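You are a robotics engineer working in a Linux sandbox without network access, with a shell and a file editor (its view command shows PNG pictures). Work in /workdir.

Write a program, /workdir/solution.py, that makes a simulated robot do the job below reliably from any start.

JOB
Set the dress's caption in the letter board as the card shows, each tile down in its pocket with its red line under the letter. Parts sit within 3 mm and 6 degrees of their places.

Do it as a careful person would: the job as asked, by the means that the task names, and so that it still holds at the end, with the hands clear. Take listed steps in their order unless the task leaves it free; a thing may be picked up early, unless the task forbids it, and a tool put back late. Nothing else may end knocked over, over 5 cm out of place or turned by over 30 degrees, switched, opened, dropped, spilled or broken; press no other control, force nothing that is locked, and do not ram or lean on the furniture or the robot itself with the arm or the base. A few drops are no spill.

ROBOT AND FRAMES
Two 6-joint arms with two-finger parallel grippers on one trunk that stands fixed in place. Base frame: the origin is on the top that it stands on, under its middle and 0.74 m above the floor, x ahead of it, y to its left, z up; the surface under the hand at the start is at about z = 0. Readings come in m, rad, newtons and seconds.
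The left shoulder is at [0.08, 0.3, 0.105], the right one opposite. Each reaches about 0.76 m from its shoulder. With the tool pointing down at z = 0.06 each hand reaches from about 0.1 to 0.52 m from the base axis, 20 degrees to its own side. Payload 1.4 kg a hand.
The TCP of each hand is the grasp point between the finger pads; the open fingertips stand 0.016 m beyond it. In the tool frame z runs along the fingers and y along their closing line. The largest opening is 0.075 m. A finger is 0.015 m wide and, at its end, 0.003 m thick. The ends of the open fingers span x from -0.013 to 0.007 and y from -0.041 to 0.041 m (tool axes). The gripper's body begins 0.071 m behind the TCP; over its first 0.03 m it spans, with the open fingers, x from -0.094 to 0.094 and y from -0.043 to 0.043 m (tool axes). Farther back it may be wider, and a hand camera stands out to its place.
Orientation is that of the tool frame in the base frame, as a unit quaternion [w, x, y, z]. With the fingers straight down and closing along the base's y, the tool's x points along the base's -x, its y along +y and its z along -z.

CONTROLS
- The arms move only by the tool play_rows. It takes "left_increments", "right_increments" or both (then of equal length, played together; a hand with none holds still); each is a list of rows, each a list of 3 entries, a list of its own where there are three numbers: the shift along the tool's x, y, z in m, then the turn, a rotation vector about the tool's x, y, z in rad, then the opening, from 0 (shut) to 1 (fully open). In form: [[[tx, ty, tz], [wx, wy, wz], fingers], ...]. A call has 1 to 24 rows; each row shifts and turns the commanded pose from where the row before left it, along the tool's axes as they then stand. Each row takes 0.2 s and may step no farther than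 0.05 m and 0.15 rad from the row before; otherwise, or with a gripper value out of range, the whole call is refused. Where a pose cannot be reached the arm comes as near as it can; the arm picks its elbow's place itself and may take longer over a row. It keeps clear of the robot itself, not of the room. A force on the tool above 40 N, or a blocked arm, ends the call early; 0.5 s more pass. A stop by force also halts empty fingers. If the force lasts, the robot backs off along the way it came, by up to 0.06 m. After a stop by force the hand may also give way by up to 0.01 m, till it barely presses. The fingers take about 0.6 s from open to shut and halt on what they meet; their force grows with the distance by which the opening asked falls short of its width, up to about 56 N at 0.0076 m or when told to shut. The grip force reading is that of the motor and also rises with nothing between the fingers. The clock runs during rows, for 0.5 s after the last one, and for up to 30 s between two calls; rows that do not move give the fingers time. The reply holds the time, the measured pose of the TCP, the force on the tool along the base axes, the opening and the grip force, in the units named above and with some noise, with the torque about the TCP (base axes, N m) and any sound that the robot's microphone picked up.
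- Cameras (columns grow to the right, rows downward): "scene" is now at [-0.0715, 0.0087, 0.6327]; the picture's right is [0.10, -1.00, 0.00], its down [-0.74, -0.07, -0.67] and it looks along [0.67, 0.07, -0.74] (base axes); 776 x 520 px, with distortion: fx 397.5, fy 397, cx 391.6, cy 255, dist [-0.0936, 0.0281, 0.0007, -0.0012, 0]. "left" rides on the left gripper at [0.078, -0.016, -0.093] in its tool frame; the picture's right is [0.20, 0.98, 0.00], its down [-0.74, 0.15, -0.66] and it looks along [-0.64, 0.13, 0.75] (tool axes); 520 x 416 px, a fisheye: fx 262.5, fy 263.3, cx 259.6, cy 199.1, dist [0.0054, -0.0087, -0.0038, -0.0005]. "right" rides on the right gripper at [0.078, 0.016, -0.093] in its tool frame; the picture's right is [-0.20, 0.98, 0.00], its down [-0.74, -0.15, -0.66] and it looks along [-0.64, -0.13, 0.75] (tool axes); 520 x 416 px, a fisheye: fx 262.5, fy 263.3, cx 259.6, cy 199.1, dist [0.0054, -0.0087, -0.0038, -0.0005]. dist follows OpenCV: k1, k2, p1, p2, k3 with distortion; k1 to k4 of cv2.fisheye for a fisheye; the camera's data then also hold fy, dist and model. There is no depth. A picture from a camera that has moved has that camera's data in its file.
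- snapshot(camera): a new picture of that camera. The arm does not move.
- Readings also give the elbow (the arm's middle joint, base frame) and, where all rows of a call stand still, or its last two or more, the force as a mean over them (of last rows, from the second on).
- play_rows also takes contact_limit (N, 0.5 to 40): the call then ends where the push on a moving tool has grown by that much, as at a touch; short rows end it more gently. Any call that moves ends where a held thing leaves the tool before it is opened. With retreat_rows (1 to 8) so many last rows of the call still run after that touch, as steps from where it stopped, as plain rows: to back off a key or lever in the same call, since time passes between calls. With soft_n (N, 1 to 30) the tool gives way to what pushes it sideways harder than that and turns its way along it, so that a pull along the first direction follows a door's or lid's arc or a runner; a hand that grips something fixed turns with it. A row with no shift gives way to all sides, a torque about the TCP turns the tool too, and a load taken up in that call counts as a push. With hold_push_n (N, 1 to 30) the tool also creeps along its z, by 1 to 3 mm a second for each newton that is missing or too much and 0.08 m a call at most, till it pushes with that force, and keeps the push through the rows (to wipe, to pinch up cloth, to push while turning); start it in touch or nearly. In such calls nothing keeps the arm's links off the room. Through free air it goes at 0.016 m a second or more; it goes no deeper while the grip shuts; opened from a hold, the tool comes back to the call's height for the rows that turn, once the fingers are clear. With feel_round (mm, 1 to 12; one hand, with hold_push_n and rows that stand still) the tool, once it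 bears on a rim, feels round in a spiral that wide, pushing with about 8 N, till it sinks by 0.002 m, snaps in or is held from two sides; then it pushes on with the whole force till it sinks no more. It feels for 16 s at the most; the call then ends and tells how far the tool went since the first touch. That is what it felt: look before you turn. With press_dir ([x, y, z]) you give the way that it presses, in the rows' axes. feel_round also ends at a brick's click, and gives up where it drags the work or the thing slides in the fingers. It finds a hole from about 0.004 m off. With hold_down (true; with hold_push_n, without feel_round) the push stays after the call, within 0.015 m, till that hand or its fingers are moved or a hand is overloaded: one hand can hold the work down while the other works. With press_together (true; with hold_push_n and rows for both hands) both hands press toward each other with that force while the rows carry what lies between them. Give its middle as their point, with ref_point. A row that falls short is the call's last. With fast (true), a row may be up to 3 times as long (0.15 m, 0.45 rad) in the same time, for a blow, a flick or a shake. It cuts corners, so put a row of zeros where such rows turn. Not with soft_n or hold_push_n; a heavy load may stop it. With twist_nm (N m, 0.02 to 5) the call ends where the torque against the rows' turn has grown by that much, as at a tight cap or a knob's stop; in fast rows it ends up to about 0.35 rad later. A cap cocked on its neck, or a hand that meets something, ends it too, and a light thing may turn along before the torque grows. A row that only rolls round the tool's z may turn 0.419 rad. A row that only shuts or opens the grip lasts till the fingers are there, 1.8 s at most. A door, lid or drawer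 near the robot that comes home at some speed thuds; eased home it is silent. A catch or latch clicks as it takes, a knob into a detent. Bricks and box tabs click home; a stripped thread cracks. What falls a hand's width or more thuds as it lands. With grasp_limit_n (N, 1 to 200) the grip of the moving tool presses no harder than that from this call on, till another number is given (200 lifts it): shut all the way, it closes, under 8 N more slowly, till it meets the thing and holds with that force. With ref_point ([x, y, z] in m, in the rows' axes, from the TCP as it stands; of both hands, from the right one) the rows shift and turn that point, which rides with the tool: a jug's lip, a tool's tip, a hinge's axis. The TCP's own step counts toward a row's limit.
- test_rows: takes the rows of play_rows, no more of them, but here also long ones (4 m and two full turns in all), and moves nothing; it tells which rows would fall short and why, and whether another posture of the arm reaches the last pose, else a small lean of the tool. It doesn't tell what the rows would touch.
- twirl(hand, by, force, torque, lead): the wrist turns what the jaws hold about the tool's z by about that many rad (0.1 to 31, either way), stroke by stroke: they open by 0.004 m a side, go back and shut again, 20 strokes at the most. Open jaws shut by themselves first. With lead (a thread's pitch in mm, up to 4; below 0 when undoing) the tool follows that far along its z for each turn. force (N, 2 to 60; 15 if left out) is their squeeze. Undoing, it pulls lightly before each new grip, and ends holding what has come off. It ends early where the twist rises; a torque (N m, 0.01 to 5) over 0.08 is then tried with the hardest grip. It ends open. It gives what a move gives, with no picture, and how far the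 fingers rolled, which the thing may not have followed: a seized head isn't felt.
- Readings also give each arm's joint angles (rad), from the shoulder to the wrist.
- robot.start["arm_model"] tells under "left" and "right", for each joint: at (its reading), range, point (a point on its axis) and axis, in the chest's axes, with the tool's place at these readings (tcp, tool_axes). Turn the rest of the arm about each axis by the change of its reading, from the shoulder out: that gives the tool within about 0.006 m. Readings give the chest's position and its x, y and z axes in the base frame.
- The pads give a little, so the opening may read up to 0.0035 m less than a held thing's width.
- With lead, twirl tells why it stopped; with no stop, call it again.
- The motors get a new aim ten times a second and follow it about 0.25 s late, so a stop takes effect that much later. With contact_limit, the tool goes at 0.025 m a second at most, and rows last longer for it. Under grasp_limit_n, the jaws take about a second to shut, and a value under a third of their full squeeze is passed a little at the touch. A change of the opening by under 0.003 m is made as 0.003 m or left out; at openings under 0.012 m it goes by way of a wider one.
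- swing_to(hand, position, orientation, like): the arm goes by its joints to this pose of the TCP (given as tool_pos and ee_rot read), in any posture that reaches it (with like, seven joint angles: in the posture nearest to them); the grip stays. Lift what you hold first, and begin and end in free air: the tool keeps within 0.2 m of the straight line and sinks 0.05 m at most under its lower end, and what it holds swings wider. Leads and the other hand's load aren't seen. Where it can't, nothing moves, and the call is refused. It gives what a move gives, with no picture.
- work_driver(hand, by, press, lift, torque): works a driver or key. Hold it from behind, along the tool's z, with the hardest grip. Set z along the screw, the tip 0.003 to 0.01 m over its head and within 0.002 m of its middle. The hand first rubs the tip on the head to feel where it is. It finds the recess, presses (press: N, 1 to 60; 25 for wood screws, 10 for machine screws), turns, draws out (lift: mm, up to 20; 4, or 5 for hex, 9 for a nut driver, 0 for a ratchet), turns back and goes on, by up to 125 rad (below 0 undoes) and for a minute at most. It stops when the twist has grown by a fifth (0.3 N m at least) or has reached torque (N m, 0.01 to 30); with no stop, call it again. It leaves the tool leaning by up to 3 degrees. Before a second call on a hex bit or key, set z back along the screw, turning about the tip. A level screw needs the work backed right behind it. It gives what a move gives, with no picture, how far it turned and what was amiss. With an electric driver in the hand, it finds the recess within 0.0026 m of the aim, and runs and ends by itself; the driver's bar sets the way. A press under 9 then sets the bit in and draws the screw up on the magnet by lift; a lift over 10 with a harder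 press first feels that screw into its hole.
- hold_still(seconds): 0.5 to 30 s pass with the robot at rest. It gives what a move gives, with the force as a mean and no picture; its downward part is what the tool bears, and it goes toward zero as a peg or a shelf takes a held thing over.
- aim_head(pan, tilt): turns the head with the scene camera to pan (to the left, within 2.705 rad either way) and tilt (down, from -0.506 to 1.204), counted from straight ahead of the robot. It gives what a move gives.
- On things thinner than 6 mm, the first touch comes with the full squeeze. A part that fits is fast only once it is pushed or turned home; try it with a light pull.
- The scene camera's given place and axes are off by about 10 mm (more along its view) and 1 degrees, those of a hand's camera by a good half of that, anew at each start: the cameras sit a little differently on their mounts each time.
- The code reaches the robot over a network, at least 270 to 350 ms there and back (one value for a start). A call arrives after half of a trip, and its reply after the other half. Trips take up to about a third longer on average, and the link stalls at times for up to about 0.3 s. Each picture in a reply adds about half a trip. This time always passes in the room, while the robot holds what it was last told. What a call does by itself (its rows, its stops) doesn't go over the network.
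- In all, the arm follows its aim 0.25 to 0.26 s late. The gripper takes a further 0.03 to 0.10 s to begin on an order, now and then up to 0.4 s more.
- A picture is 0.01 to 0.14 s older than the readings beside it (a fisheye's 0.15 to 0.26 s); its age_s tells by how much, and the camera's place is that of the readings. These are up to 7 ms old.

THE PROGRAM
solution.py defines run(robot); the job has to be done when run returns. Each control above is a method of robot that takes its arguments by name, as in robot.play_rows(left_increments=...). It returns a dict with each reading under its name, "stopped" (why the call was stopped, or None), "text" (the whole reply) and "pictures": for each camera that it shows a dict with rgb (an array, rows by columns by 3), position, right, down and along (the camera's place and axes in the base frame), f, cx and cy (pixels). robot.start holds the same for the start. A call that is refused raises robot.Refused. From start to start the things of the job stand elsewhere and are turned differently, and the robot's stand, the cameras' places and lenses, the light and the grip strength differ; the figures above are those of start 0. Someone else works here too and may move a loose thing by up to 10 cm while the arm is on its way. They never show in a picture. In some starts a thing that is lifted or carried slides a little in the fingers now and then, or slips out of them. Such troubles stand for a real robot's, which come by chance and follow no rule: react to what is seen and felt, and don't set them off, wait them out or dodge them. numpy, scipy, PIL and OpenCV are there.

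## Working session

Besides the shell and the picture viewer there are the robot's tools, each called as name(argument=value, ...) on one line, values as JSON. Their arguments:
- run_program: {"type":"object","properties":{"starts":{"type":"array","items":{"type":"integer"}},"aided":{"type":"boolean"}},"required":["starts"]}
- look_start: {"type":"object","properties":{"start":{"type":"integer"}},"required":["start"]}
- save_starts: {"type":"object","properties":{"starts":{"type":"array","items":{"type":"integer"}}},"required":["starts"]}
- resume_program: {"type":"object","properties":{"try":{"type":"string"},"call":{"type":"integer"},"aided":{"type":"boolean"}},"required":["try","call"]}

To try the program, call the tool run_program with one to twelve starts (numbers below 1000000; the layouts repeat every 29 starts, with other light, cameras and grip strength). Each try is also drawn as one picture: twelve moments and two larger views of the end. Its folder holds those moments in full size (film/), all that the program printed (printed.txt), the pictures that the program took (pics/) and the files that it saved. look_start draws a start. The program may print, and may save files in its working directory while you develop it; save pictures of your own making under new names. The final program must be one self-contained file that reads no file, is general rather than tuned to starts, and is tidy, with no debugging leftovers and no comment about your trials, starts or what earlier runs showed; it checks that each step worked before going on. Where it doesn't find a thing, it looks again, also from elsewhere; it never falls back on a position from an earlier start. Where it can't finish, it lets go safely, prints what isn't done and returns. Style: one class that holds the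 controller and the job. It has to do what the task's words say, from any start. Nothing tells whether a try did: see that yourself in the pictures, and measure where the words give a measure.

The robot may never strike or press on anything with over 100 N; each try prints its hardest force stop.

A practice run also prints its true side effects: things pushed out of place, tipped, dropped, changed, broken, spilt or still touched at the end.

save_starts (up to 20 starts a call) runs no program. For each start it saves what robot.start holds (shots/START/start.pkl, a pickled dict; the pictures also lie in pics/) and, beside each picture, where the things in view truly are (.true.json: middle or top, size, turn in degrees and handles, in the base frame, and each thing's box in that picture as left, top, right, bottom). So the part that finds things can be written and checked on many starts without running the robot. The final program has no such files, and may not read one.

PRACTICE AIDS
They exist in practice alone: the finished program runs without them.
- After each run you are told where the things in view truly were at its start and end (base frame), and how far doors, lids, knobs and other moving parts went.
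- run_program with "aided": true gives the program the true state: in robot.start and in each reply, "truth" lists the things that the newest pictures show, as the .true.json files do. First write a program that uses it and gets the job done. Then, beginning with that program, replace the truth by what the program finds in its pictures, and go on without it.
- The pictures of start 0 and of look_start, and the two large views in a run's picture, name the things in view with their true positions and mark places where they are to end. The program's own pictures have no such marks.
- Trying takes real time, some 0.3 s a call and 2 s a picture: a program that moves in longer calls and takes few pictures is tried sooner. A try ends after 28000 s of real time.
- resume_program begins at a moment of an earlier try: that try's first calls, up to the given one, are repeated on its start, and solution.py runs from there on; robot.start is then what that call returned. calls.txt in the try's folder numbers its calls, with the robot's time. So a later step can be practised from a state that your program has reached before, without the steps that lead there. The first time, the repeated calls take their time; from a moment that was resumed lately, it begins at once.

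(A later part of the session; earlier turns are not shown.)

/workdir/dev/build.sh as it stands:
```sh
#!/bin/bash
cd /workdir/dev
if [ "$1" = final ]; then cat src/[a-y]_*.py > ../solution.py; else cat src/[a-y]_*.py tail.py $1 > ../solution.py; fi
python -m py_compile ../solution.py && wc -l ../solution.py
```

View /workdir/dev/out/a.png

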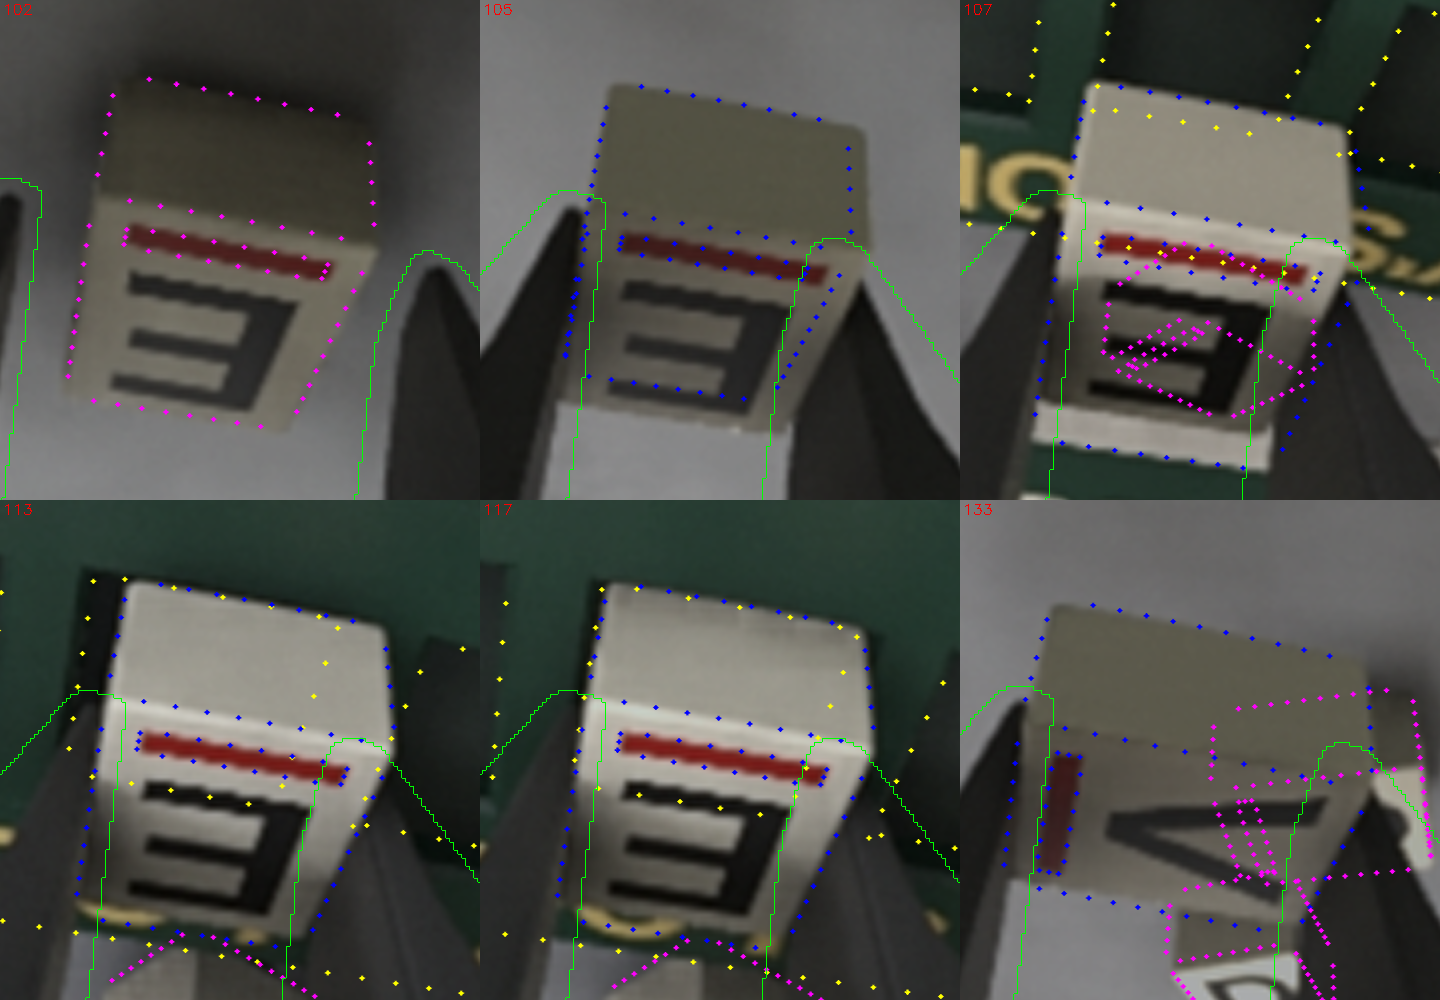

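```bash
cd /workdir/dev; wc -l src/*.py *.py build.sh; cat src/a_head.py src/b_geom.py src/c_cam.py
```

```text
    50 src/a_head.py
   165 src/b_geom.py
   279 src/c_cam.py
   119 src/d_find.py
   155 src/e_class.py
   104 src/f_move.py
   199 src/g_see.py
   226 src/h_job.py
    31 a1.py
    22 a2.py
    21 a3.py
    33 base_exp.py
    60 calib_board.py
    13 cb3.py
    30 e1.py
    14 f1.py
    51 f2.py
    14 hv.py
    18 kin0.py
    24 lib.py
    10 mont.py
    22 ov.py
    26 p1.py
    48 reach.py
     9 show.py
    16 t1.py
    16 t2.py
    48 t3.py
    37 t4.py
    59 tail.py
    30 v0.py
     4 build.sh
  1953 total
"""Set the caption that the card shows in the letter board, tile by tile.

The head camera finds the board and reads the card.  The hand cameras find and read the tiles,
calibrate the arms against the board, and guide every grasp and every insertion.
"""
from itertools import product
from types import SimpleNamespace as Record

import cv2
import numpy as np
from scipy import ndimage
from scipy.optimize import linear_sum_assignment
from scipy.spatial.transform import Rotation

# The things, in metres.  Their frames lie in the middle of the underside, with x along the
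# writing and y toward its top.
TILE = np.array([0.030, 0.038, 0.020])
BAR_Y, BAR_HALF = -0.0134, np.array([0.0110, 0.0016])
BOARD_HALF, BOARD_TOP = np.array([0.151, 0.100]), 0.0185
POCKET_HALF, POCKET_FLOOR, CHAMFER = np.array([0.0157, 0.0196]), 0.012, 0.001
POCKETS = np.array([[0.042 * (column - 3), 0.0498 - 0.060 * row]
                    for row in range(3) for column in range(7)])

# The card.  Its frame lies in the middle of its green panel, where the board is drawn enlarged.
PANEL_HALF, CARD_BORDER, CARD_STAND = np.array([0.199, 0.1385]), 0.014, 0.12
CELLS = np.array([[0.0547 * (column - 3), 0.0585 - 0.0763 * row] for row in range(3) for column in range(7)])
CELL_SCALE = np.array([1.58, 1.66])

# The arms.
SIDES = {"left": 1, "right": -1}
UPPER_ARM, FOREARM, WRIST, HAND = 0.264, (0.245, 0.060), 0.074, (0.1663, 0.0, -0.044)
JOINT_RANGE = np.array([[-2.58, 2.58], [-1.536, 2.059], [0.36, 3.054],
                        [-1.536, 1.536], [-1.536, 1.536], [-2.059, 2.059]])
FULL_OPENING = 0.075
FINGER_OUTLINE = np.array([[0.0139, 0.0155, -0.0486], [0.0098, 0.0057, -0.0142], [0.0071, 0.0026, 0.016],
                           [0.0071, 0.0, 0.016], [-0.0062, 0.0, 0.016], [-0.0429, 0.0, -0.0376]])

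GRIP_FORCE = 20
TIP_HEIGHT = 0.0095  # of the fingertips over the underside of a held tile
CARRY_HEIGHT = 0.046  # of a carried tile over the table

# Spread of the errors that are calibrated.  For an arm: the joints' offsets, their play, the place
# of its foot, and the pose of its tool.  Then the pose of the head's camera, and that of the board.
OFFSETS, PLAY, FOOT, TOOL = slice(0, 6), slice(6, 12), slice(12, 15), slice(15, 21)
HEAD, BOARD = slice(42, 48), slice(48, 51)
ARM_SPREAD = np.repeat([0.015, 0.035, 0.05, 0.0025, 0.004, 0.004, 0.0007, 0.007], [1, 4, 1, 3, 3, 3, 3, 3])
SPREAD = np.concatenate([ARM_SPREAD, ARM_SPREAD, [0.007, 0.007, 0.012] + [0.012] * 3, [0.1, 0.1, 0.5]])

# What an edge of a model looks like, going inward.
GREENER, DARKER, BRIGHTER, CREAMIER = range(4)


# ---------------------------------------------------------------- poses and kinematics

def shift(x, y, z):
    x, y, z = np.broadcast_arrays(x, y, z)
    pose = np.tile(np.eye(4), x.shape + (1, 1))
    pose[..., :3, 3] = np.stack([x, y, z], -1)
    return pose


def turn(axis, angle):
    angle = np.asarray(angle, float)
    i, j = {"x": (1, 2), "y": (2, 0), "z": (0, 1)}[axis]
    pose = np.tile(np.eye(4), angle.shape + (1, 1))
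    pose[..., i, i] = pose[..., j, j] = np.cos(angle)
    pose[..., j, i] = np.sin(angle)
    pose[..., i, j] = -np.sin(angle)
    return pose


def flat(x, y, yaw, z=0.0):
    return shift(x, y, z) @ turn("z", yaw)


def twist(vector):
    """The pose for a shift and a rotation vector."""
    pose = shift(*vector[:3])
    pose[:3, :3] = Rotation.from_rotvec(vector[3:]).as_matrix()
    return pose


def untwist(pose):
    return np.concatenate([pose[:3, 3], Rotation.from_matrix(pose[:3, :3]).as_rotvec()])


def inverse(pose):
    return np.linalg.inv(pose)


def apply(pose, points):
    return points @ np.swapaxes(pose[..., :3, :3], -1, -2) + pose[..., None, :3, 3]


def yaw_of(pose):
    return np.arctan2(pose[..., 1, 0], pose[..., 0, 0])


def lean_of(pose):
    return np.arccos(np.clip(pose[..., 2, 2], -1, 1))


def levelled(pose, z=0.0):
    return flat(pose[0, 3], pose[1, 3], yaw_of(pose), z)


def apart(a, b):
    """Distance between two poses as seen from above."""
    return np.linalg.norm(a[..., :2, 3] - b[..., :2, 3], axis=-1)


def forward(side, q):
    """Pose of the TCP at the joint angles q."""
    q = np.moveaxis(np.asarray(q, float), -1, 0)
    return (flat(0.06, 0.3 * side, q[0], 0.105) @ shift(0.02, 0, 0) @ turn("y", q[1])
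            @ shift(0, 0, UPPER_ARM) @ turn("y", q[2] - np.pi / 2)
            @ shift(FOREARM[0], 0, FOREARM[1]) @ turn("y", q[3]) @ shift(WRIST, 0, 0)
            @ turn("z", q[4]) @ turn("x", q[5]) @ shift(*HAND) @ turn("y", np.pi / 2))


def backward(side, pose):
    """Joint angles for a pose of the TCP; out of reach, the elbow comes out straight."""
    wrist = pose @ (turn("y", -np.pi / 2) @ shift(*-np.array(HAND)))
    x, y, z = np.moveaxis(wrist[..., :3, 3] - [0.06, 0.3 * side, 0.105], -1, 0)
    pan = np.arctan2(y, x)
    m = turn("z", -pan) @ wrist
    pitch = np.arctan2(-m[..., 2, 0], m[..., 0, 0])
    out, up = np.hypot(x, y) - 0.02 - WRIST * np.cos(pitch), z + WRIST * np.sin(pitch)
    span, fore = np.hypot(out, up), np.hypot(*FOREARM)
    bend = np.arccos(np.clip((span ** 2 - UPPER_ARM ** 2 - fore ** 2) / (2 * UPPER_ARM * fore), -1, 1))
    shoulder = np.arctan2(out, up) - np.arctan2(fore * np.sin(bend), UPPER_ARM + fore * np.cos(bend))
    elbow = bend + np.arctan2(FOREARM[1], FOREARM[0])
    return np.stack([pan, shoulder, elbow, pitch - shoulder - elbow + np.pi / 2,
                     np.arcsin(np.clip(m[..., 1, 0], -1, 1)), np.arctan2(-m[..., 1, 2], m[..., 1, 1])], -1)


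def aimed(heading, tilt, roll=0.0):
    """Orientation of a hand whose fingers point down, tilted toward the heading, away from its camera."""
    return turn("z", heading) @ turn("y", np.pi - np.asarray(tilt)) @ turn("z", roll)


def box_corners(size):
    return np.array([[x, y, z] for x in (-0.5, 0.5) for y in (-0.5, 0.5) for z in (0, 1)]) * size


# ---------------------------------------------------------------- grasps and clearance

def hand_points():
    """Points on a shut hand, how they part as it opens, and the distance each is to keep."""
    points = []
    for z in (0.016, 0.011, 0.005, -0.002, -0.01, -0.02, -0.03, -0.045, -0.06):
        back = np.interp(-z, (-0.016, 0.01, 0.045, 0.06), (-0.006, -0.028, -0.068, -0.095))
        front, thick = 0.007 + 0.1 * (0.016 - z), 0.003 + 0.27 * (0.016 - z)
        points += [[x, jaw * y, z, jaw / 2] for jaw in (1, -1) for y in (0, thick)
                   for x in np.linspace(back, front, 3 if z > 0 else 5)]
    points += [[x, y, z, 0] for x in np.linspace(-0.095, 0.01, 5) for y in (-0.045, 0, 0.045)
               for z in (-0.062, -0.09)]
    points += [[radius * np.cos(angle) - 0.044, radius * np.sin(angle), z, 0] for angle in np.arange(8) * np.pi / 4
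               for z, radius in [(-0.13, 0.035), (-0.18, 0.05), (-0.24, 0.055)]]
    points = np.array(points)
    return points[:, :3], np.outer(points[:, 3], [0, 1, 0])


def camera_points(side):
    """Points on the camera of a hand and on its bracket."""
    case = (box_corners([0.024, 0.024, 0.024]) - [0, 0, 0.012]) @ turn("y", -0.72)[:3, :3].T
    bracket = [[x, y, -0.095] for x in (0.03, 0.06) for y in (-0.025, 0.025)]
    return np.concatenate([case + [0.087, -0.018 * side, -0.1035], bracket])


def distance_to(box, points):
    pose, size = box
    return (np.abs(apply(inverse(pose), points) - [0, 0, size[2] / 2]) - np.asarray(size) / 2).max(-1)


def clearance(poses, points, boxes):
    """How far points that ride on poses stay off the table and off boxes, beyond a margin."""
    placed = apply(poses, points)
    gap = placed[..., 2].copy()
    for box in boxes:
        near = distance_to(box, poses[:, :3, 3]) < 0.2
        gap[near] = np.minimum(gap[near], distance_to(box, placed[near]))
    return (gap - 0.025 * np.linalg.norm(points, axis=-1)).min(-1)


def grasp_table():
    """Ways to hold a tile: the tool's pose in the tile's frame, the width gripped, and their costs.

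    Square grasps can set a tile in a pocket.  Askew ones reach farther, and only fetch it.
    """
    square = product([*range(-25, 45, 5), 43, 46, 49], [0], [0], (0, 0.005, 0.01, 0.014))
    askew = product((40, 45, 49, 53, 57), range(-30, 31, 10), (-24, -16, -8, 0, 8, 16, 24), (0.005, 0.01, 0.014))
    outline = np.column_stack([rectangle(TILE[:2] / 2, (9, 9), 1)[0], np.full(36, TILE[2] - 0.004)])
    rows = []
    for (*angles, short), quarter in product([*square, *askew], range(4)):
        tilt, skew, roll = np.radians(angles)
        height = TIP_HEIGHT + 0.016 * np.cos(tilt) + 0.007 * abs(np.sin(tilt))
        pose = (turn("z", quarter * np.pi / 2) @ flat(-short, 0, skew)
                @ shift(-0.008 * np.sin(tilt), 0, height) @ aimed(0, tilt, roll))
        spanned = apply(inverse(pose), outline)
        width = 2 * np.abs(spanned[spanned[:, 2] < 0.021, 1]).max()
        off_square = np.arccos(min(abs(pose[1 - quarter % 2, 1]), 1))
        if short <= TILE[quarter % 2] / 2 - 0.0045 and off_square < 0.55 and width < 0.06:
            to_pick = 0.6 * tilt ** 2 + 40 * short + 2 * off_square + 3 * abs(roll)
            to_insert = np.inf if skew or roll else 3 * abs(tilt) ** 3 + 0.2 * (quarter % 2)
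            rows.append((pose, width, quarter, to_pick, to_insert))
    return Record(**dict(zip(("pose", "width", "quarter", "to_pick", "to_insert"), map(np.array, zip(*rows)))))


def squared(grip):
    """A tile's pose in the tool frame once the shutting fingers have centred and squared it."""
    axis = grip[:3, np.argmax(np.abs(grip[1, :3]))]
    middle = (grip @ shift(0, 0, TILE[2] / 2))[:3, 3]
    rotation = np.cross(axis, [0, np.sign(axis[1]), 0])
    return shift(*middle * [1, 0, 1]) @ twist([0, 0, 0, *rotation]) @ shift(*-middle) @ grip


# ---------------------------------------------------------------- cameras

def make_view(picture):
    axes = np.array([picture["right"], picture["down"], picture["along"]], float).T
    pose = shift(*picture["position"])
    pose[:3, :3] = Rotation.from_matrix(axes).as_matrix()
    return Record(image=picture["rgb"].astype(np.float32), told=pose, pose=pose,
                  focal=np.array([picture["f"], picture["fy"]]),
                  centre=np.array([picture["cx"], picture["cy"]]),
                  dist=np.array(picture["dist"], float), fisheye=picture["model"] == "fisheye")


def project(view, points):
    """Pixels of points given in the camera's frame."""
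    x, y, z = np.moveaxis(points, -1, 0)
    if view.fisheye:
        r = np.hypot(x, y) + 1e-12
        angle = np.minimum(np.arctan2(r, z), 1.6)
        gain = angle * np.polyval(np.append(view.dist[::-1], 1), angle ** 2) / r
        return np.stack([x * gain, y * gain], -1) * view.focal + view.centre
    k1, k2, p1, p2, k3 = view.dist
    x, y = x / np.maximum(z, 1e-3), y / np.maximum(z, 1e-3)
    r2 = x * x + y * y
    gain = np.polyval([k3, k2, k1, 1], np.minimum(r2, 3))
    return np.stack([x * gain + 2 * p1 * x * y + p2 * (r2 + 2 * x * x),
                     y * gain + 2 * p2 * x * y + p1 * (r2 + 2 * y * y)], -1) * view.focal + view.centre


def pixels_of(view, pose, points):
    """Pixels of points given in the frame of a thing that stands at pose."""
    return project(view, apply(inverse(view.pose) @ pose, points))


def rays(view, pixels):
    """Directions, in the camera's frame, in which pixels look."""
    pixels = np.asarray(pixels, float).reshape(-1, 2)
    if view.fisheye:
        m = (pixels - view.centre) / view.focal
        seen = angle = np.hypot(*m.T) + 1e-12
        for _ in range(6):
            angle = seen / np.polyval(np.append(view.dist[::-1], 1), angle ** 2)
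        return np.column_stack([m * (np.sin(angle) / seen)[:, None], np.cos(angle)])
    m = cv2.undistortPoints(((pixels - view.centre) / view.focal)[:, None], np.eye(3), view.dist)
    return np.column_stack([m[:, 0], np.ones(len(m))])


def on_plane(view, pixels, height):
    """Where the rays of pixels meet a level plane."""
    way = rays(view, pixels) @ view.pose[:3, :3].T
    length = (height - view.pose[2, 3]) / np.minimum(way[:, 2], -1e-3)
    return view.pose[:2, 3] + way[:, :2] * length[:, None]


def in_picture(view, pixels, border=0):
    size = np.array(view.image.shape[1::-1])
    inside = np.all((pixels >= border) & (pixels <= size - 1 - border), -1)
    if view.fisheye:
        inside &= np.linalg.norm(pixels - view.centre, axis=-1) < 1.04 * view.focal[0] - border
    return inside


def sample(image, pixels):
    grid = np.clip(pixels, -1e4, 1e4).astype(np.float32).reshape(len(pixels), -1, 2)
    values = cv2.remap(image, grid, None, cv2.INTER_LINEAR, borderMode=cv2.BORDER_REPLICATE)
    return values.reshape(pixels.shape[:-1] + image.shape[2:])


def face_grid(half, step, z=0.0):
    """Points on a rectangle, row by row from its top left."""
    x, y = np.meshgrid(np.arange(-half[0] + step / 2, half[0], step),
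                       np.arange(half[1] - step / 2, -half[1], -step))
    return np.stack([x, y, np.full_like(x, z)], -1)


def greenness(colour):
    return (colour[..., 1] - colour[..., 0]) / (colour.mean(-1) + 8)


def redness(colour):
    return (colour[..., 0] - colour[..., 1]) / (colour.mean(-1) + 20)


def creaminess(colour):
    return ((colour[..., 0] + colour[..., 1]) / 2 - colour[..., 2]) / (colour.mean(-1) + 20)


def blurred(image, sigma):
    return cv2.GaussianBlur(image, (0, 0), sigma)


def balance(view, hidden=None):
    """Scale the colours so that the table comes out a middle grey."""
    table = face_grid([0.3, 0.45], 0.01).reshape(-1, 3) + [0.42, 0, 0]
    pixels = pixels_of(view, np.eye(4), table)
    keep = in_picture(view, pixels, 4)
    if hidden is not None:
        keep &= sample(hidden, pixels) == 0
    colours = sample(view.image, pixels)[keep]
    if len(colours) > 50:
        colours = colours[colours.mean(-1) > 0.55 * np.percentile(colours.mean(-1), 85)]
        grey = np.median(colours, 0)
    else:
        grey = np.full(3, np.percentile(view.image, 70))
    view.image *= (140 / grey).astype(np.float32)


def shadow(view, shapes, grow=0):
    """Mask of what convex shapes, given as points in the camera's frame, cover in the picture."""
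    mask = np.zeros(view.image.shape[:2], np.uint8)
    for points in shapes:
        points = np.concatenate([points, ((points[:, None] + points) / 2).reshape(-1, 3)])
        if points[:, 2].max() > 0.01:
            pixels = np.clip(project(view, points), -2000, 2000).round().astype(np.int32)
            cv2.fillConvexPoly(mask, cv2.convexHull(pixels), 255)
    if grow:
        mask = cv2.dilate(mask, cv2.getStructuringElement(cv2.MORPH_ELLIPSE, (2 * grow + 1,) * 2))
    return mask


# ---------------------------------------------------------------- fitting models to edges
# A model is an array with a row for each point on an edge: place, direction along the edge,
# direction inward, and the look of the edge.

def rectangle(half, counts, reach=0.75):
    """Points on the sides of a rectangle, with the outward normal at each."""
    points, normals = [], []
    for normal in np.array([(1, 0), (-1, 0), (0, 1), (0, -1)]):
        for along in np.linspace(-reach, reach, counts[abs(normal[0])]):
            points.append((normal + along * normal[::-1]) * half)
            normals.append(normal)
    return np.array(points, float), np.array(normals, float)


def level_edges(points, z, inward, look):
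    zero = np.zeros(len(points))
    return np.column_stack([points, zero + z, inward[:, ::-1], zero, inward, zero, zero + look])


def moved_edges(pose, edges):
    axes = pose[:3, :3].T
    return np.column_stack([apply(pose, edges[:, :3]), edges[:, 3:6] @ axes, edges[:, 6:9] @ axes,
                            edges[:, 9]])


def board_edges(eye, empty):
    """Outline of the board, and of the floors of its empty pockets, as seen from eye."""
    above = eye[2] - BOARD_TOP
    points, normals = rectangle(BOARD_HALF, (48, 32), 0.96)
    outside = ((eye[:2] - points) * normals).sum(1) > 0
    outline = level_edges(points, np.where(outside, 0, BOARD_TOP - CHAMFER / 2), -normals, DARKER)
    points, normals = rectangle(POCKET_HALF, (5, 6))
    centres = np.repeat(POCKETS[empty], len(points), 0)
    points, normals = centres + np.tile(points, (len(empty), 1)), np.tile(normals, (len(empty), 1))
    beyond = ((eye[:2] - points) * normals).sum(1)
    z = np.where(beyond < 0, POCKET_FLOOR, np.where(beyond > above, BOARD_TOP, BOARD_TOP - CHAMFER))
    points = points + normals * CHAMFER * (beyond > above)[:, None]
    at_rim = points + (eye[:2] - points) * ((BOARD_TOP - z) / np.maximum(eye[2] - z, 1e-3))[:, None]
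    seen = np.all(np.abs(at_rim - centres) < POCKET_HALF + 1.01 * CHAMFER, 1)
    return np.concatenate([outline, level_edges(points, z, normals, GREENER)[seen]])


def tile_edges(eye, sides=True, counts=(8, 10)):
    """Edges of a tile's face, of its red line and, if asked, of its sides, as seen from eye."""
    points, normals = rectangle(TILE[:2] / 2, counts)
    facing = ((eye[:2] - points) * normals).sum(1) > 0
    edges = [level_edges(points, TILE[2], -normals, BRIGHTER)]
    if eye[2] - TILE[2] > 0.15 * np.linalg.norm(eye):
        bar, out = rectangle(BAR_HALF, (counts[0] - 2, 3))
        edges.append(level_edges(bar + [0, BAR_Y], TILE[2], -out, DARKER))
    if sides:
        foot = level_edges(points, 0, -normals, CREAMIER)[facing]
        foot[:, 6:9] = 0, 0, 1
        edges.append(foot)
        for corner in box_corners(TILE)[::2, :2]:
            if np.count_nonzero((eye[:2] - corner) * corner > 0) == 1:
                edges.append([[*corner, z, 0, 0, 1, *-corner / np.linalg.norm(corner), 0, CREAMIER]
                              for z in np.linspace(0.004, 0.017, 5)])
    return np.concatenate(edges)


def find_edges(view, relative, edges, radius, hidden):
    """Search across each edge of a model: where it shows, the normal there, and what was in sight."""
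    pixels = project(view, apply(relative, edges[:, :3]))
    along, inward = (project(view, apply(relative, edges[:, :3] + 1e-4 * edges[:, k:k + 3])) - pixels
                     for k in (3, 6))
    along /= np.linalg.norm(along, axis=1, keepdims=True) + 1e-12
    normal = along[:, ::-1] * [-1, 1]
    normal *= np.sign((normal * inward).sum(1))[:, None]
    steps = np.arange(-radius - 2, radius + 2.1, 0.5)
    lines = pixels[:, None] + steps[:, None] * normal[:, None]
    colour = np.mean([sample(view.image, lines + k * along[:, None]) for k in (-1, 0, 1)], 0)
    level = colour[..., 1:].mean(-1)

    def slope(values, sigma):
        return 2 * ndimage.gaussian_filter1d(values, sigma, axis=1, order=1)

    light = slope(level, 1.5) / (ndimage.maximum_filter1d(level, 9, axis=1) + 20)
    cream = slope(creaminess(colour), 2)
    look = edges[:, 9:]
    response = np.select([look == GREENER, look == DARKER, look == BRIGHTER],
                         [0.7 * slope(greenness(colour), 2), -light, light],
                         np.abs(light) + 2 * cream)[:, 3:-3]
    steps = steps[3:-3]
    peak = (response[:, 1:-1] >= response[:, :-2]) & (response[:, 1:-1] >= response[:, 2:])
    best = 1 + np.argmax(peak * np.sqrt(np.maximum(response[:, 1:-1], 0))
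                         / (1 + (steps[1:-1] / radius) ** 2), 1)
    before, top, after = (response[np.arange(len(best)), best + k] for k in (-1, 0, 1))
    offset = steps[best] + np.clip(0.25 * (before - after) / (before - 2 * top + after - 1e-9), -0.5, 0.5)
    visible = in_picture(view, pixels, 4)
    if hidden is not None:
        visible &= sample(hidden, pixels) == 0
    found = visible & (top > 0.02) & (top >= before) & (top >= after)
    return pixels + offset[:, None] * normal, normal, found, visible


def fit_model(view, pose, model, sigma, radii, hidden=None, pivot=(0, 0, 0)):
    """Refine the pose of a thing by its edges; sigma tells how far it may move about the pivot."""
    guess = inverse(view.pose) @ pose @ shift(*pivot)
    weight = 1 / np.asarray(sigma, float) ** 2
    relative = inverse(view.pose) @ pose
    for radius in radii:
        edges = model(inverse(relative)[:3, 3])
        pixels, normal, found, visible = find_edges(view, relative, edges, radius, hidden)
        if found.sum() < 8:
            return Record(pose=pose, share=0.0, count=0, miss=np.zeros(0), edges=edges[:0])
        points, pixels, normal = edges[found, :3], pixels[found], normal[found]
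        for _ in range(4):
            seen = project(view, apply(relative, points))
            miss = ((seen - pixels) * normal).sum(1)
            rate = np.stack([((project(view, apply(relative, points + step)) - seen) * normal).sum(1)
                             for step in 1e-5 * np.eye(3)], 1) / 1e-5
            rate = np.hstack([rate, np.cross(points - pivot, rate)])
            trust = 1 / (1 + (miss / (0.3 * radius)) ** 2) ** 2
            strayed = untwist(inverse(guess) @ relative @ shift(*pivot))
            information = rate.T @ (rate * trust[:, None])
            step = np.linalg.solve(information + np.diag(weight), -rate.T @ (trust * miss) - weight * strayed)
            relative = relative @ shift(*pivot) @ twist(step) @ inverse(shift(*pivot))
    count = np.count_nonzero(np.abs(miss) < 1.0)
    return Record(pose=view.pose @ relative, share=count / visible.sum(), count=count, information=information, miss=miss, edges=edges[found])


def search_model(view, pose, model, sigma, tries, hidden=None, pivot=(0, 0, 0), enough=0.8):
    """Fit a model from several guesses about pose, and keep the best fit that stays near it."""
    steps = np.random.default_rng(0).normal(0, sigma, (tries, 6))
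    steps[0] = 0
    anchor, best = pose @ shift(*pivot), Record(pose=pose, share=0.0, count=0)
    for step in steps:
        guess = anchor @ twist(step) @ inverse(shift(*pivot))
        fit = fit_model(view, guess, model, sigma, (12, 12, 8, 5, 3, 2), hidden, pivot)
        fit.offset = untwist(inverse(anchor) @ fit.pose @ shift(*pivot))
        if fit.count > best.count and np.all(np.abs(fit.offset) < 5 * np.asarray(sigma)):
            best = fit
        if best.share > enough:
            break
    return best


def finger_edges(width):
    """Outline of the two fingers as the hand's camera sees them, in the tool frame."""
    edges = []
    for mirror in ([1, 1, 1], [1, -1, 1]):
        corners = (FINGER_OUTLINE + [0, width / 2, 0]) * mirror
        middle = np.array([-0.005, width / 2 + 0.004, -0.03]) * mirror
        for a, b, count in zip(corners, corners[1:], (8, 10, 1, 3, 14)):
            for point in np.linspace(a, b, count + 2)[1:-1]:
                edges.append([*point, *(b - a), *(middle - point), DARKER])
    edges = np.array(edges)
    edges[:, 3:9] *= 30
    return edges


def hand_shapes(width):
    """Convex shapes that cover the fingers and the palm, in the tool frame."""
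    finger = np.array([[x, width / 2 + y, z] for z, back, front, thick in
                       [(0.016, -0.007, 0.007, 0.003), (-0.06, -0.065, 0.015, 0.022)]
                       for x in (back, front) for y in (0, thick)])
    return [finger, finger * [1, -1, 1], box_corners([0.11, 0.14, -0.035]) + [-0.039, 0, -0.058]]
```

```bash
cd /workdir/dev; cat src/d_find.py src/e_class.py
```

```text
# ---------------------------------------------------------------- finding things

def green_outlines(view):
    """Hulls of the large dark green patches in a picture, for several ideas of green."""
    image = blurred(view.image, 1)
    for least in (0.15, 0.22, 0.3, 0.1):
        mask = ((greenness(image) > least) & (image.mean(-1) < 100)).astype(np.uint8)
        for mask in (mask, cv2.morphologyEx(mask, cv2.MORPH_OPEN, np.ones((3, 3)))):
            contours = cv2.findContours(mask, cv2.RETR_LIST, cv2.CHAIN_APPROX_NONE)[0]
            hulls = sorted(map(cv2.convexHull, contours), key=cv2.contourArea, reverse=True)
            yield from (hull[:, 0] for hull in hulls[:6] if cv2.contourArea(hull) > 1500)


def find_board(view, model, hidden):
    """Fit of the board, wherever it lies in a picture from the head, or None."""
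    best = None
    for hull in green_outlines(view):
        centre, size, angle = cv2.minAreaRect(on_plane(view, hull, BOARD_TOP).astype(np.float32))
        if np.abs(np.sort(size)[::-1] / (2 * BOARD_HALF) - 1).max() > 0.3:
            continue
        for flip in (0, np.pi):
            guess = flat(*centre, np.radians(angle) + flip + np.pi / 2 * (size[0] < size[1]))
            fit = search_model(view, guess, model, [0.008, 0.008, 0.004, 0.01, 0.01, 0.02], 4, hidden)
            if best is None or fit.count > best.count:
                best = fit
        if best.share > 0.75:
            break
    return best if best and best.share > 0.5 and board_agrees(view, best.pose, hidden) else None


def board_agrees(view, pose, hidden):
    """Whether the board ends where pose says; a fit can be off by a whole pocket."""
    eye = (inverse(pose) @ view.pose)[:3, 3]
    points, normals = rectangle(BOARD_HALF, (20, 20), 0.9)
    facing = ((eye[:2] - points) * normals).sum(1) > 0
    inner = pixels_of(view, pose, np.column_stack([points - 0.004 * normals, np.full(80, BOARD_TOP)]))
    outer = pixels_of(view, pose, np.column_stack([points + 0.01 * normals, np.where(facing, 0, BOARD_TOP)]))
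    visible = np.linalg.norm(inner - outer, axis=1) > 3
    for pixels in (inner, outer):
        visible &= in_picture(view, pixels, 4) & (sample(hidden, pixels) == 0)
    wrong = sample(view.image, inner)[:, 0] > 0.7 * sample(view.image, outer)[:, 0]
    wrong, visible = ((flags & visible).reshape(4, 20).sum(1) for flags in (wrong, visible))
    return not np.any((visible >= 6) & (wrong > 0.65 * visible))


def find_card(view):
    """Pose of the card in a picture from the head, or None."""
    points, normals = rectangle(PANEL_HALF, (30, 30), 0.9)
    edges = level_edges(points, 0, -normals, DARKER)
    corners = np.array([[-1, 1, 0], [1, 1, 0], [1, -1, 0], [-1, -1, 0]]) * np.append(PANEL_HALF, 0)
    for hull in green_outlines(view):
        way = rays(view, hull)[:, :2]
        quad = np.array([way[np.argmax(way @ corner)] for corner in [(-1, -1), (1, -1), (1, 1), (-1, 1)]])
        solved, rotation, place = cv2.solvePnP(corners, quad, np.eye(3), None, flags=cv2.SOLVEPNP_IPPE)
        if not solved or not np.isfinite(rotation).all():
            continue
        guess = view.pose @ twist(np.concatenate([place, rotation])[:, 0])
        fit = fit_model(view, guess, lambda eye: edges, [0.02] * 3 + [0.1] * 3, (8, 5, 3, 2))
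        foot = apply(fit.pose, corners[2:])[:, 2]
        if fit.share > 0.75 and 0.7 < lean_of(fit.pose) < 1.5 and np.abs(foot).max() < 0.05:
            return fit.pose
    return None


def read_glyph(view, pose, z=TILE[2], scale=1.0):
    """The ink on a tile's face above its red line, as a picture with a pixel for each millimetre."""
    points = face_grid([0.013, 0.013], 0.0005, z) + [0, 0.003, 0]
    points[..., :2] *= scale
    face = sample(view.image, pixels_of(view, pose, points)).mean(-1)
    face = cv2.resize(face, None, fx=0.5, fy=0.5, interpolation=cv2.INTER_AREA)
    return np.clip(1 - face / np.percentile(face, 85), 0, 1)


def read_card(view, pose):
    """The glyph for each pocket that the card shows filled."""
    glyphs = {}
    for pocket, centre in enumerate(CELLS):
        cell = pose @ shift(*centre, 0)
        face = sample(view.image, pixels_of(view, cell, face_grid([0.02, 0.026], 0.002)))
        if np.percentile(face.mean(-1), 75) > 90:
            glyphs[pocket] = read_glyph(view, cell, 0, CELL_SCALE)
    return glyphs


def likeness(a, b):
    """Correlation of two glyphs at the best of some small shifts and stretches."""
    a = blurred(a, 0.8)
    return max(cv2.matchTemplate(np.pad(blurred(cv2.resize(b, (width, height)), 0.8), 4), a,
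                                 cv2.TM_CCOEFF_NORMED).max()
               for width in (24, 26, 28) for height in (24, 26, 28))


def red_lines(view, hidden):
    """Pixels of each red patch in a picture."""
    red = redness(blurred(view.image, 0.7)) * (hidden == 0)
    labels, _ = ndimage.label(red > 0.16, np.ones((3, 3)))
    for label, window in enumerate(ndimage.find_objects(labels), 1):
        patch = red[window] * (labels[window] == label)
        rows, columns = np.nonzero(patch > 0.5 * patch.max())
        if patch.max() > 0.22 and 5 <= len(rows) < 4000:
            yield np.column_stack([columns + window[1].start, rows + window[0].start])


def fit_tile(view, pose, hidden, sigma=(0.01, 0.01, 0.002, 0.005, 0.005, 0.2), sides=True):
    radii = (6, 4, 3, 2) if np.linalg.norm(pose[:3, 3] - view.pose[:3, 3]) < 0.2 else (3, 2, 2)
    return fit_model(view, pose, lambda eye: tile_edges(eye, sides), sigma, radii, hidden, (0, 0, TILE[2]))


def tile_at_line(view, pixels, height, hidden):
    """Fit of the tile that lies face up at a height and has its red line at these pixels."""
    points = on_plane(view, pixels, height + TILE[2])
    spread, axes = np.linalg.eigh(np.cov(points.T))
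    if not 0.5 < np.sqrt(3 * spread[1]) / BAR_HALF[0] < 1.6:
        return None
    yaw = np.arctan2(axes[1, 1], axes[0, 1])
    guesses = [flat(*points.mean(0), yaw + flip, height) @ shift(0, -BAR_Y, 0) for flip in (0, np.pi)]
    return max((fit_tile(view, guess, hidden) for guess in guesses), key=lambda fit: fit.share)


# ---------------------------------------------------------------- the controller and the job

class Typesetter:
    """Drives both arms and sets the caption."""

    def __init__(self, robot):
        self.robot = robot
        self.arms = [Record(name=name, side=side, errors=slice(21 * k, 21 * k + 21), opening=FULL_OPENING,
                            mount=None, view=None, outlooks=None, tile=None, grip=None, parked=False)
                     for k, (name, side) in enumerate(SIDES.items())]
        self.state, self.covariance = np.zeros(len(SPREAD)), np.diag(SPREAD ** 2)
        self.grasps = grasp_table()
        self.hand, self.parting = hand_points()
        self.card = None
        self.glyphs = {}
        self.tiles, self.filled = [], set()
        self.failed = np.zeros((len(POCKETS), 2, 4))
        self.board_lost, self.order = True, None
        self.spots = face_grid([0.36, 0.56], 0.03, TILE[2]).reshape(-1, 3) + [0.46, 0, 0]
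        self.unseen = np.ones(len(self.spots), bool)
        self.take_readings(robot.start)
        for arm in self.arms:
            arm.command = arm.read

    # ------------------------------------------------------------ where things truly are

    def take_readings(self, reply):
        for arm in self.arms:
            arm.read = shift(*reply[arm.name + "_tool_pos"])
            arm.read[:3, :3] = Rotation.from_quat(np.roll(reply[arm.name + "_ee_rot"], -1)).as_matrix()
            arm.width = reply[arm.name + "_gripper_width"]

    def tool(self, arm, joints=None, state=None):
        """True pose of a hand's TCP, now or where its joints read as given."""
        errors = (self.state if state is None else state)[arm.errors]
        joints = backward(arm.side, arm.read) if joints is None else joints
        return shift(*errors[FOOT]) @ forward(arm.side, joints + errors[OFFSETS] + errors[PLAY]) @ twist(errors[TOOL])

    def joints(self, arm, poses):
        """What the joints read at true poses of the TCP, and how far they stay within their range."""
        errors = self.state[arm.errors]
        true = backward(arm.side, shift(*-errors[FOOT]) @ poses @ inverse(twist(errors[TOOL])))
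        read = true - errors[OFFSETS] - errors[PLAY]
        return read, np.minimum(read - JOINT_RANGE[:, 0], JOINT_RANGE[:, 1] - read).min(-1)

    def board(self, state=None):
        return flat(*(self.state if state is None else state)[BOARD])

    def card_pose(self):
        return self.card.told @ twist(self.state[HEAD]) @ self.card.relative

    def seat(self, pocket):
        """Pose of a tile that is down in a pocket."""
        return self.board() @ shift(*POCKETS[pocket], POCKET_FLOOR)

    def boxes(self, without=None, filled=None):
        """What a hand has to keep off."""
        boxes = [(shift(0.06, 0.3 * side, 0), size) for side in (1, -1)
                 for size in ([0.085, 0.085, 0.16], [0.1, 0.24, 0.025])]
        if self.card:
            boxes += [(self.card_pose() @ shift(0, 0, -CARD_STAND), [*2 * (PANEL_HALF + CARD_BORDER), CARD_STAND + 0.005]),
                      (self.board(), [*2 * BOARD_HALF, BOARD_TOP])]
        boxes += [(self.seat(pocket), TILE) for pocket in (self.filled if filled is None else filled)]
        return boxes + [(tile.pose, TILE) for tile in self.tiles if tile is not without]

    def body(self, arm, opening):
        """Points on a hand and its camera, for one opening or for several."""
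        hand = self.hand + np.multiply.outer(opening, self.parting)
        camera = camera_points(arm.side)
        return np.concatenate([hand, np.broadcast_to(camera, hand.shape[:-2] + camera.shape)], -2)

    # ------------------------------------------------------------ planning

    def reach_cost(self, arm, poses):
        """Cost of the postures for poses of the tool and for lifting from them."""
        room = np.minimum(*(self.joints(arm, shift(0, 0, lift) @ poses)[1] for lift in (0, 0.018)))
        inside = (room > 0.03) & (poses[..., 1, 3] * arm.side > -np.minimum(0.5 * poses[..., 0, 3] + 0.03, 0.22))
        return np.where(inside, 3 * np.maximum(0.2 - room, 0), np.inf)

    def hold_costs(self, pose, costs, gap, boxes):
        """Cost of each grasp of each arm on a tile at pose; infinite where it does not reach or fit."""
        poses = pose @ self.grasps.pose
        costs = costs + [self.reach_cost(arm, poses) for arm in self.arms]
        for arm, cost in zip(self.arms, costs):
            able = np.flatnonzero(np.isfinite(cost))
            for some in np.array_split(able[np.argsort(cost[able])], len(able) // 250 + 1):
                if len(some) and cost[some[0]] > cost.min() + 1.5:
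                    cost[some] = np.inf
                    continue
                room = clearance(poses[some], self.body(arm, self.grasps.width[some] + 2 * gap), boxes)
                cost[some] += np.where(room > 0, 150 * np.maximum(0.003 - room, 0), np.inf)
        return costs

    def pick_costs(self, tile):
        return self.hold_costs(tile.pose, self.grasps.to_pick + tile.failed[:, self.grasps.quarter], 0.004, self.boxes(tile))

    def insert_costs(self, pocket, tile=None, filled=None):
        costs = self.grasps.to_insert + self.failed[pocket][:, self.grasps.quarter]
        return self.hold_costs(self.seat(pocket), costs, 0.002, self.boxes(tile, filled))

    def free_places(self, tile):
        """Poses on the table where a tile can be put down to be gripped anew."""
        spots = self.spots[(self.spots[:, 0] < 0.6) & (np.abs(self.spots[:, 1]) < 0.45)]
        for box in self.boxes(tile):
            spots = spots[distance_to(box, spots) > 0.042]
        return flat(spots[:, :1], spots[:, 1:2], np.arange(12) * np.pi / 6).reshape(-1, 4, 4)

    def best_of_each_side(self, costs):
        """For each arm and each side of the tile, the cheapest grasp: arm, grasp and cost."""
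        for number, quarter in product(range(2), range(4)):
            row = np.where(self.grasps.quarter == quarter, costs[number], np.inf)
            if np.isfinite(row.min()):
                yield self.arms[number], row.argmin(), row.min()

    def plan_stopover(self, tile, picks, inserts):
        """The cheapest way to put a tile down where it can be gripped as its pocket needs."""
        places, grasps, boxes = self.free_places(tile), self.grasps, self.boxes(tile)
        firsts, seconds = ([(arm, grasp, cost + self.reach_cost(arm, places @ grasps.pose[grasp]))
                            for arm, grasp, cost in self.best_of_each_side(costs)] for costs in (picks, inserts))
        travel = apart(places, tile.pose) + apart(places, self.board())
        best = Record(cost=np.inf)
        for (arm, grasp, put), (taker, regrasp, take) in product(firsts, seconds):
            costs = put + take + travel + grasps.to_pick[regrasp] + 0.8
            order = np.argsort(costs)[:40]
            order = order[costs[order] < best.cost]
            if len(order):
                for hand, k in ((arm, grasp), (taker, regrasp)):
                    gap = clearance(places[order] @ grasps.pose[k], self.body(hand, grasps.width[k] + 0.016), boxes)
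                    costs[order[gap < 0.002]] = np.inf
                choice = order[costs[order].argmin()]
                if costs[choice] < best.cost:
                    best = Record(cost=costs[choice], tile=tile, arm=arm, grasp=grasp, place=places[choice], pocket=None)
        return best

    def plan_tile(self, tile, pocket):
        """The cheapest next move that brings a tile toward a pocket."""
        picks, inserts = self.pick_costs(tile), self.insert_costs(pocket, tile)
        costs = picks + inserts
        number, grasp = np.unravel_index(costs.argmin(), costs.shape)
        direct = Record(cost=costs.min(), tile=tile, arm=self.arms[number], grasp=grasp, pocket=pocket)
        if direct.cost <= picks.min() + inserts.min() + 1.0:
            return direct
        return min(direct, self.plan_stopover(tile, picks, inserts), key=lambda plan: plan.cost)

    def pocket_order(self):
        """The open pockets, so that none is walled in by those before it."""
        left, order = set(self.glyphs) - self.filled, []
        while left:
            costs = {pocket: self.insert_costs(pocket, filled=self.filled | left - {pocket}).min() for pocket in left}
            easy = sorted(left, key=lambda pocket: (costs[pocket], self.seat(pocket)[0, 3]))
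            easy = [pocket for pocket in easy if pocket == easy[0] or costs[pocket] < costs[easy[0]] + 0.3]
            left, order = left - set(easy), order + easy
        return order[::-1]
```

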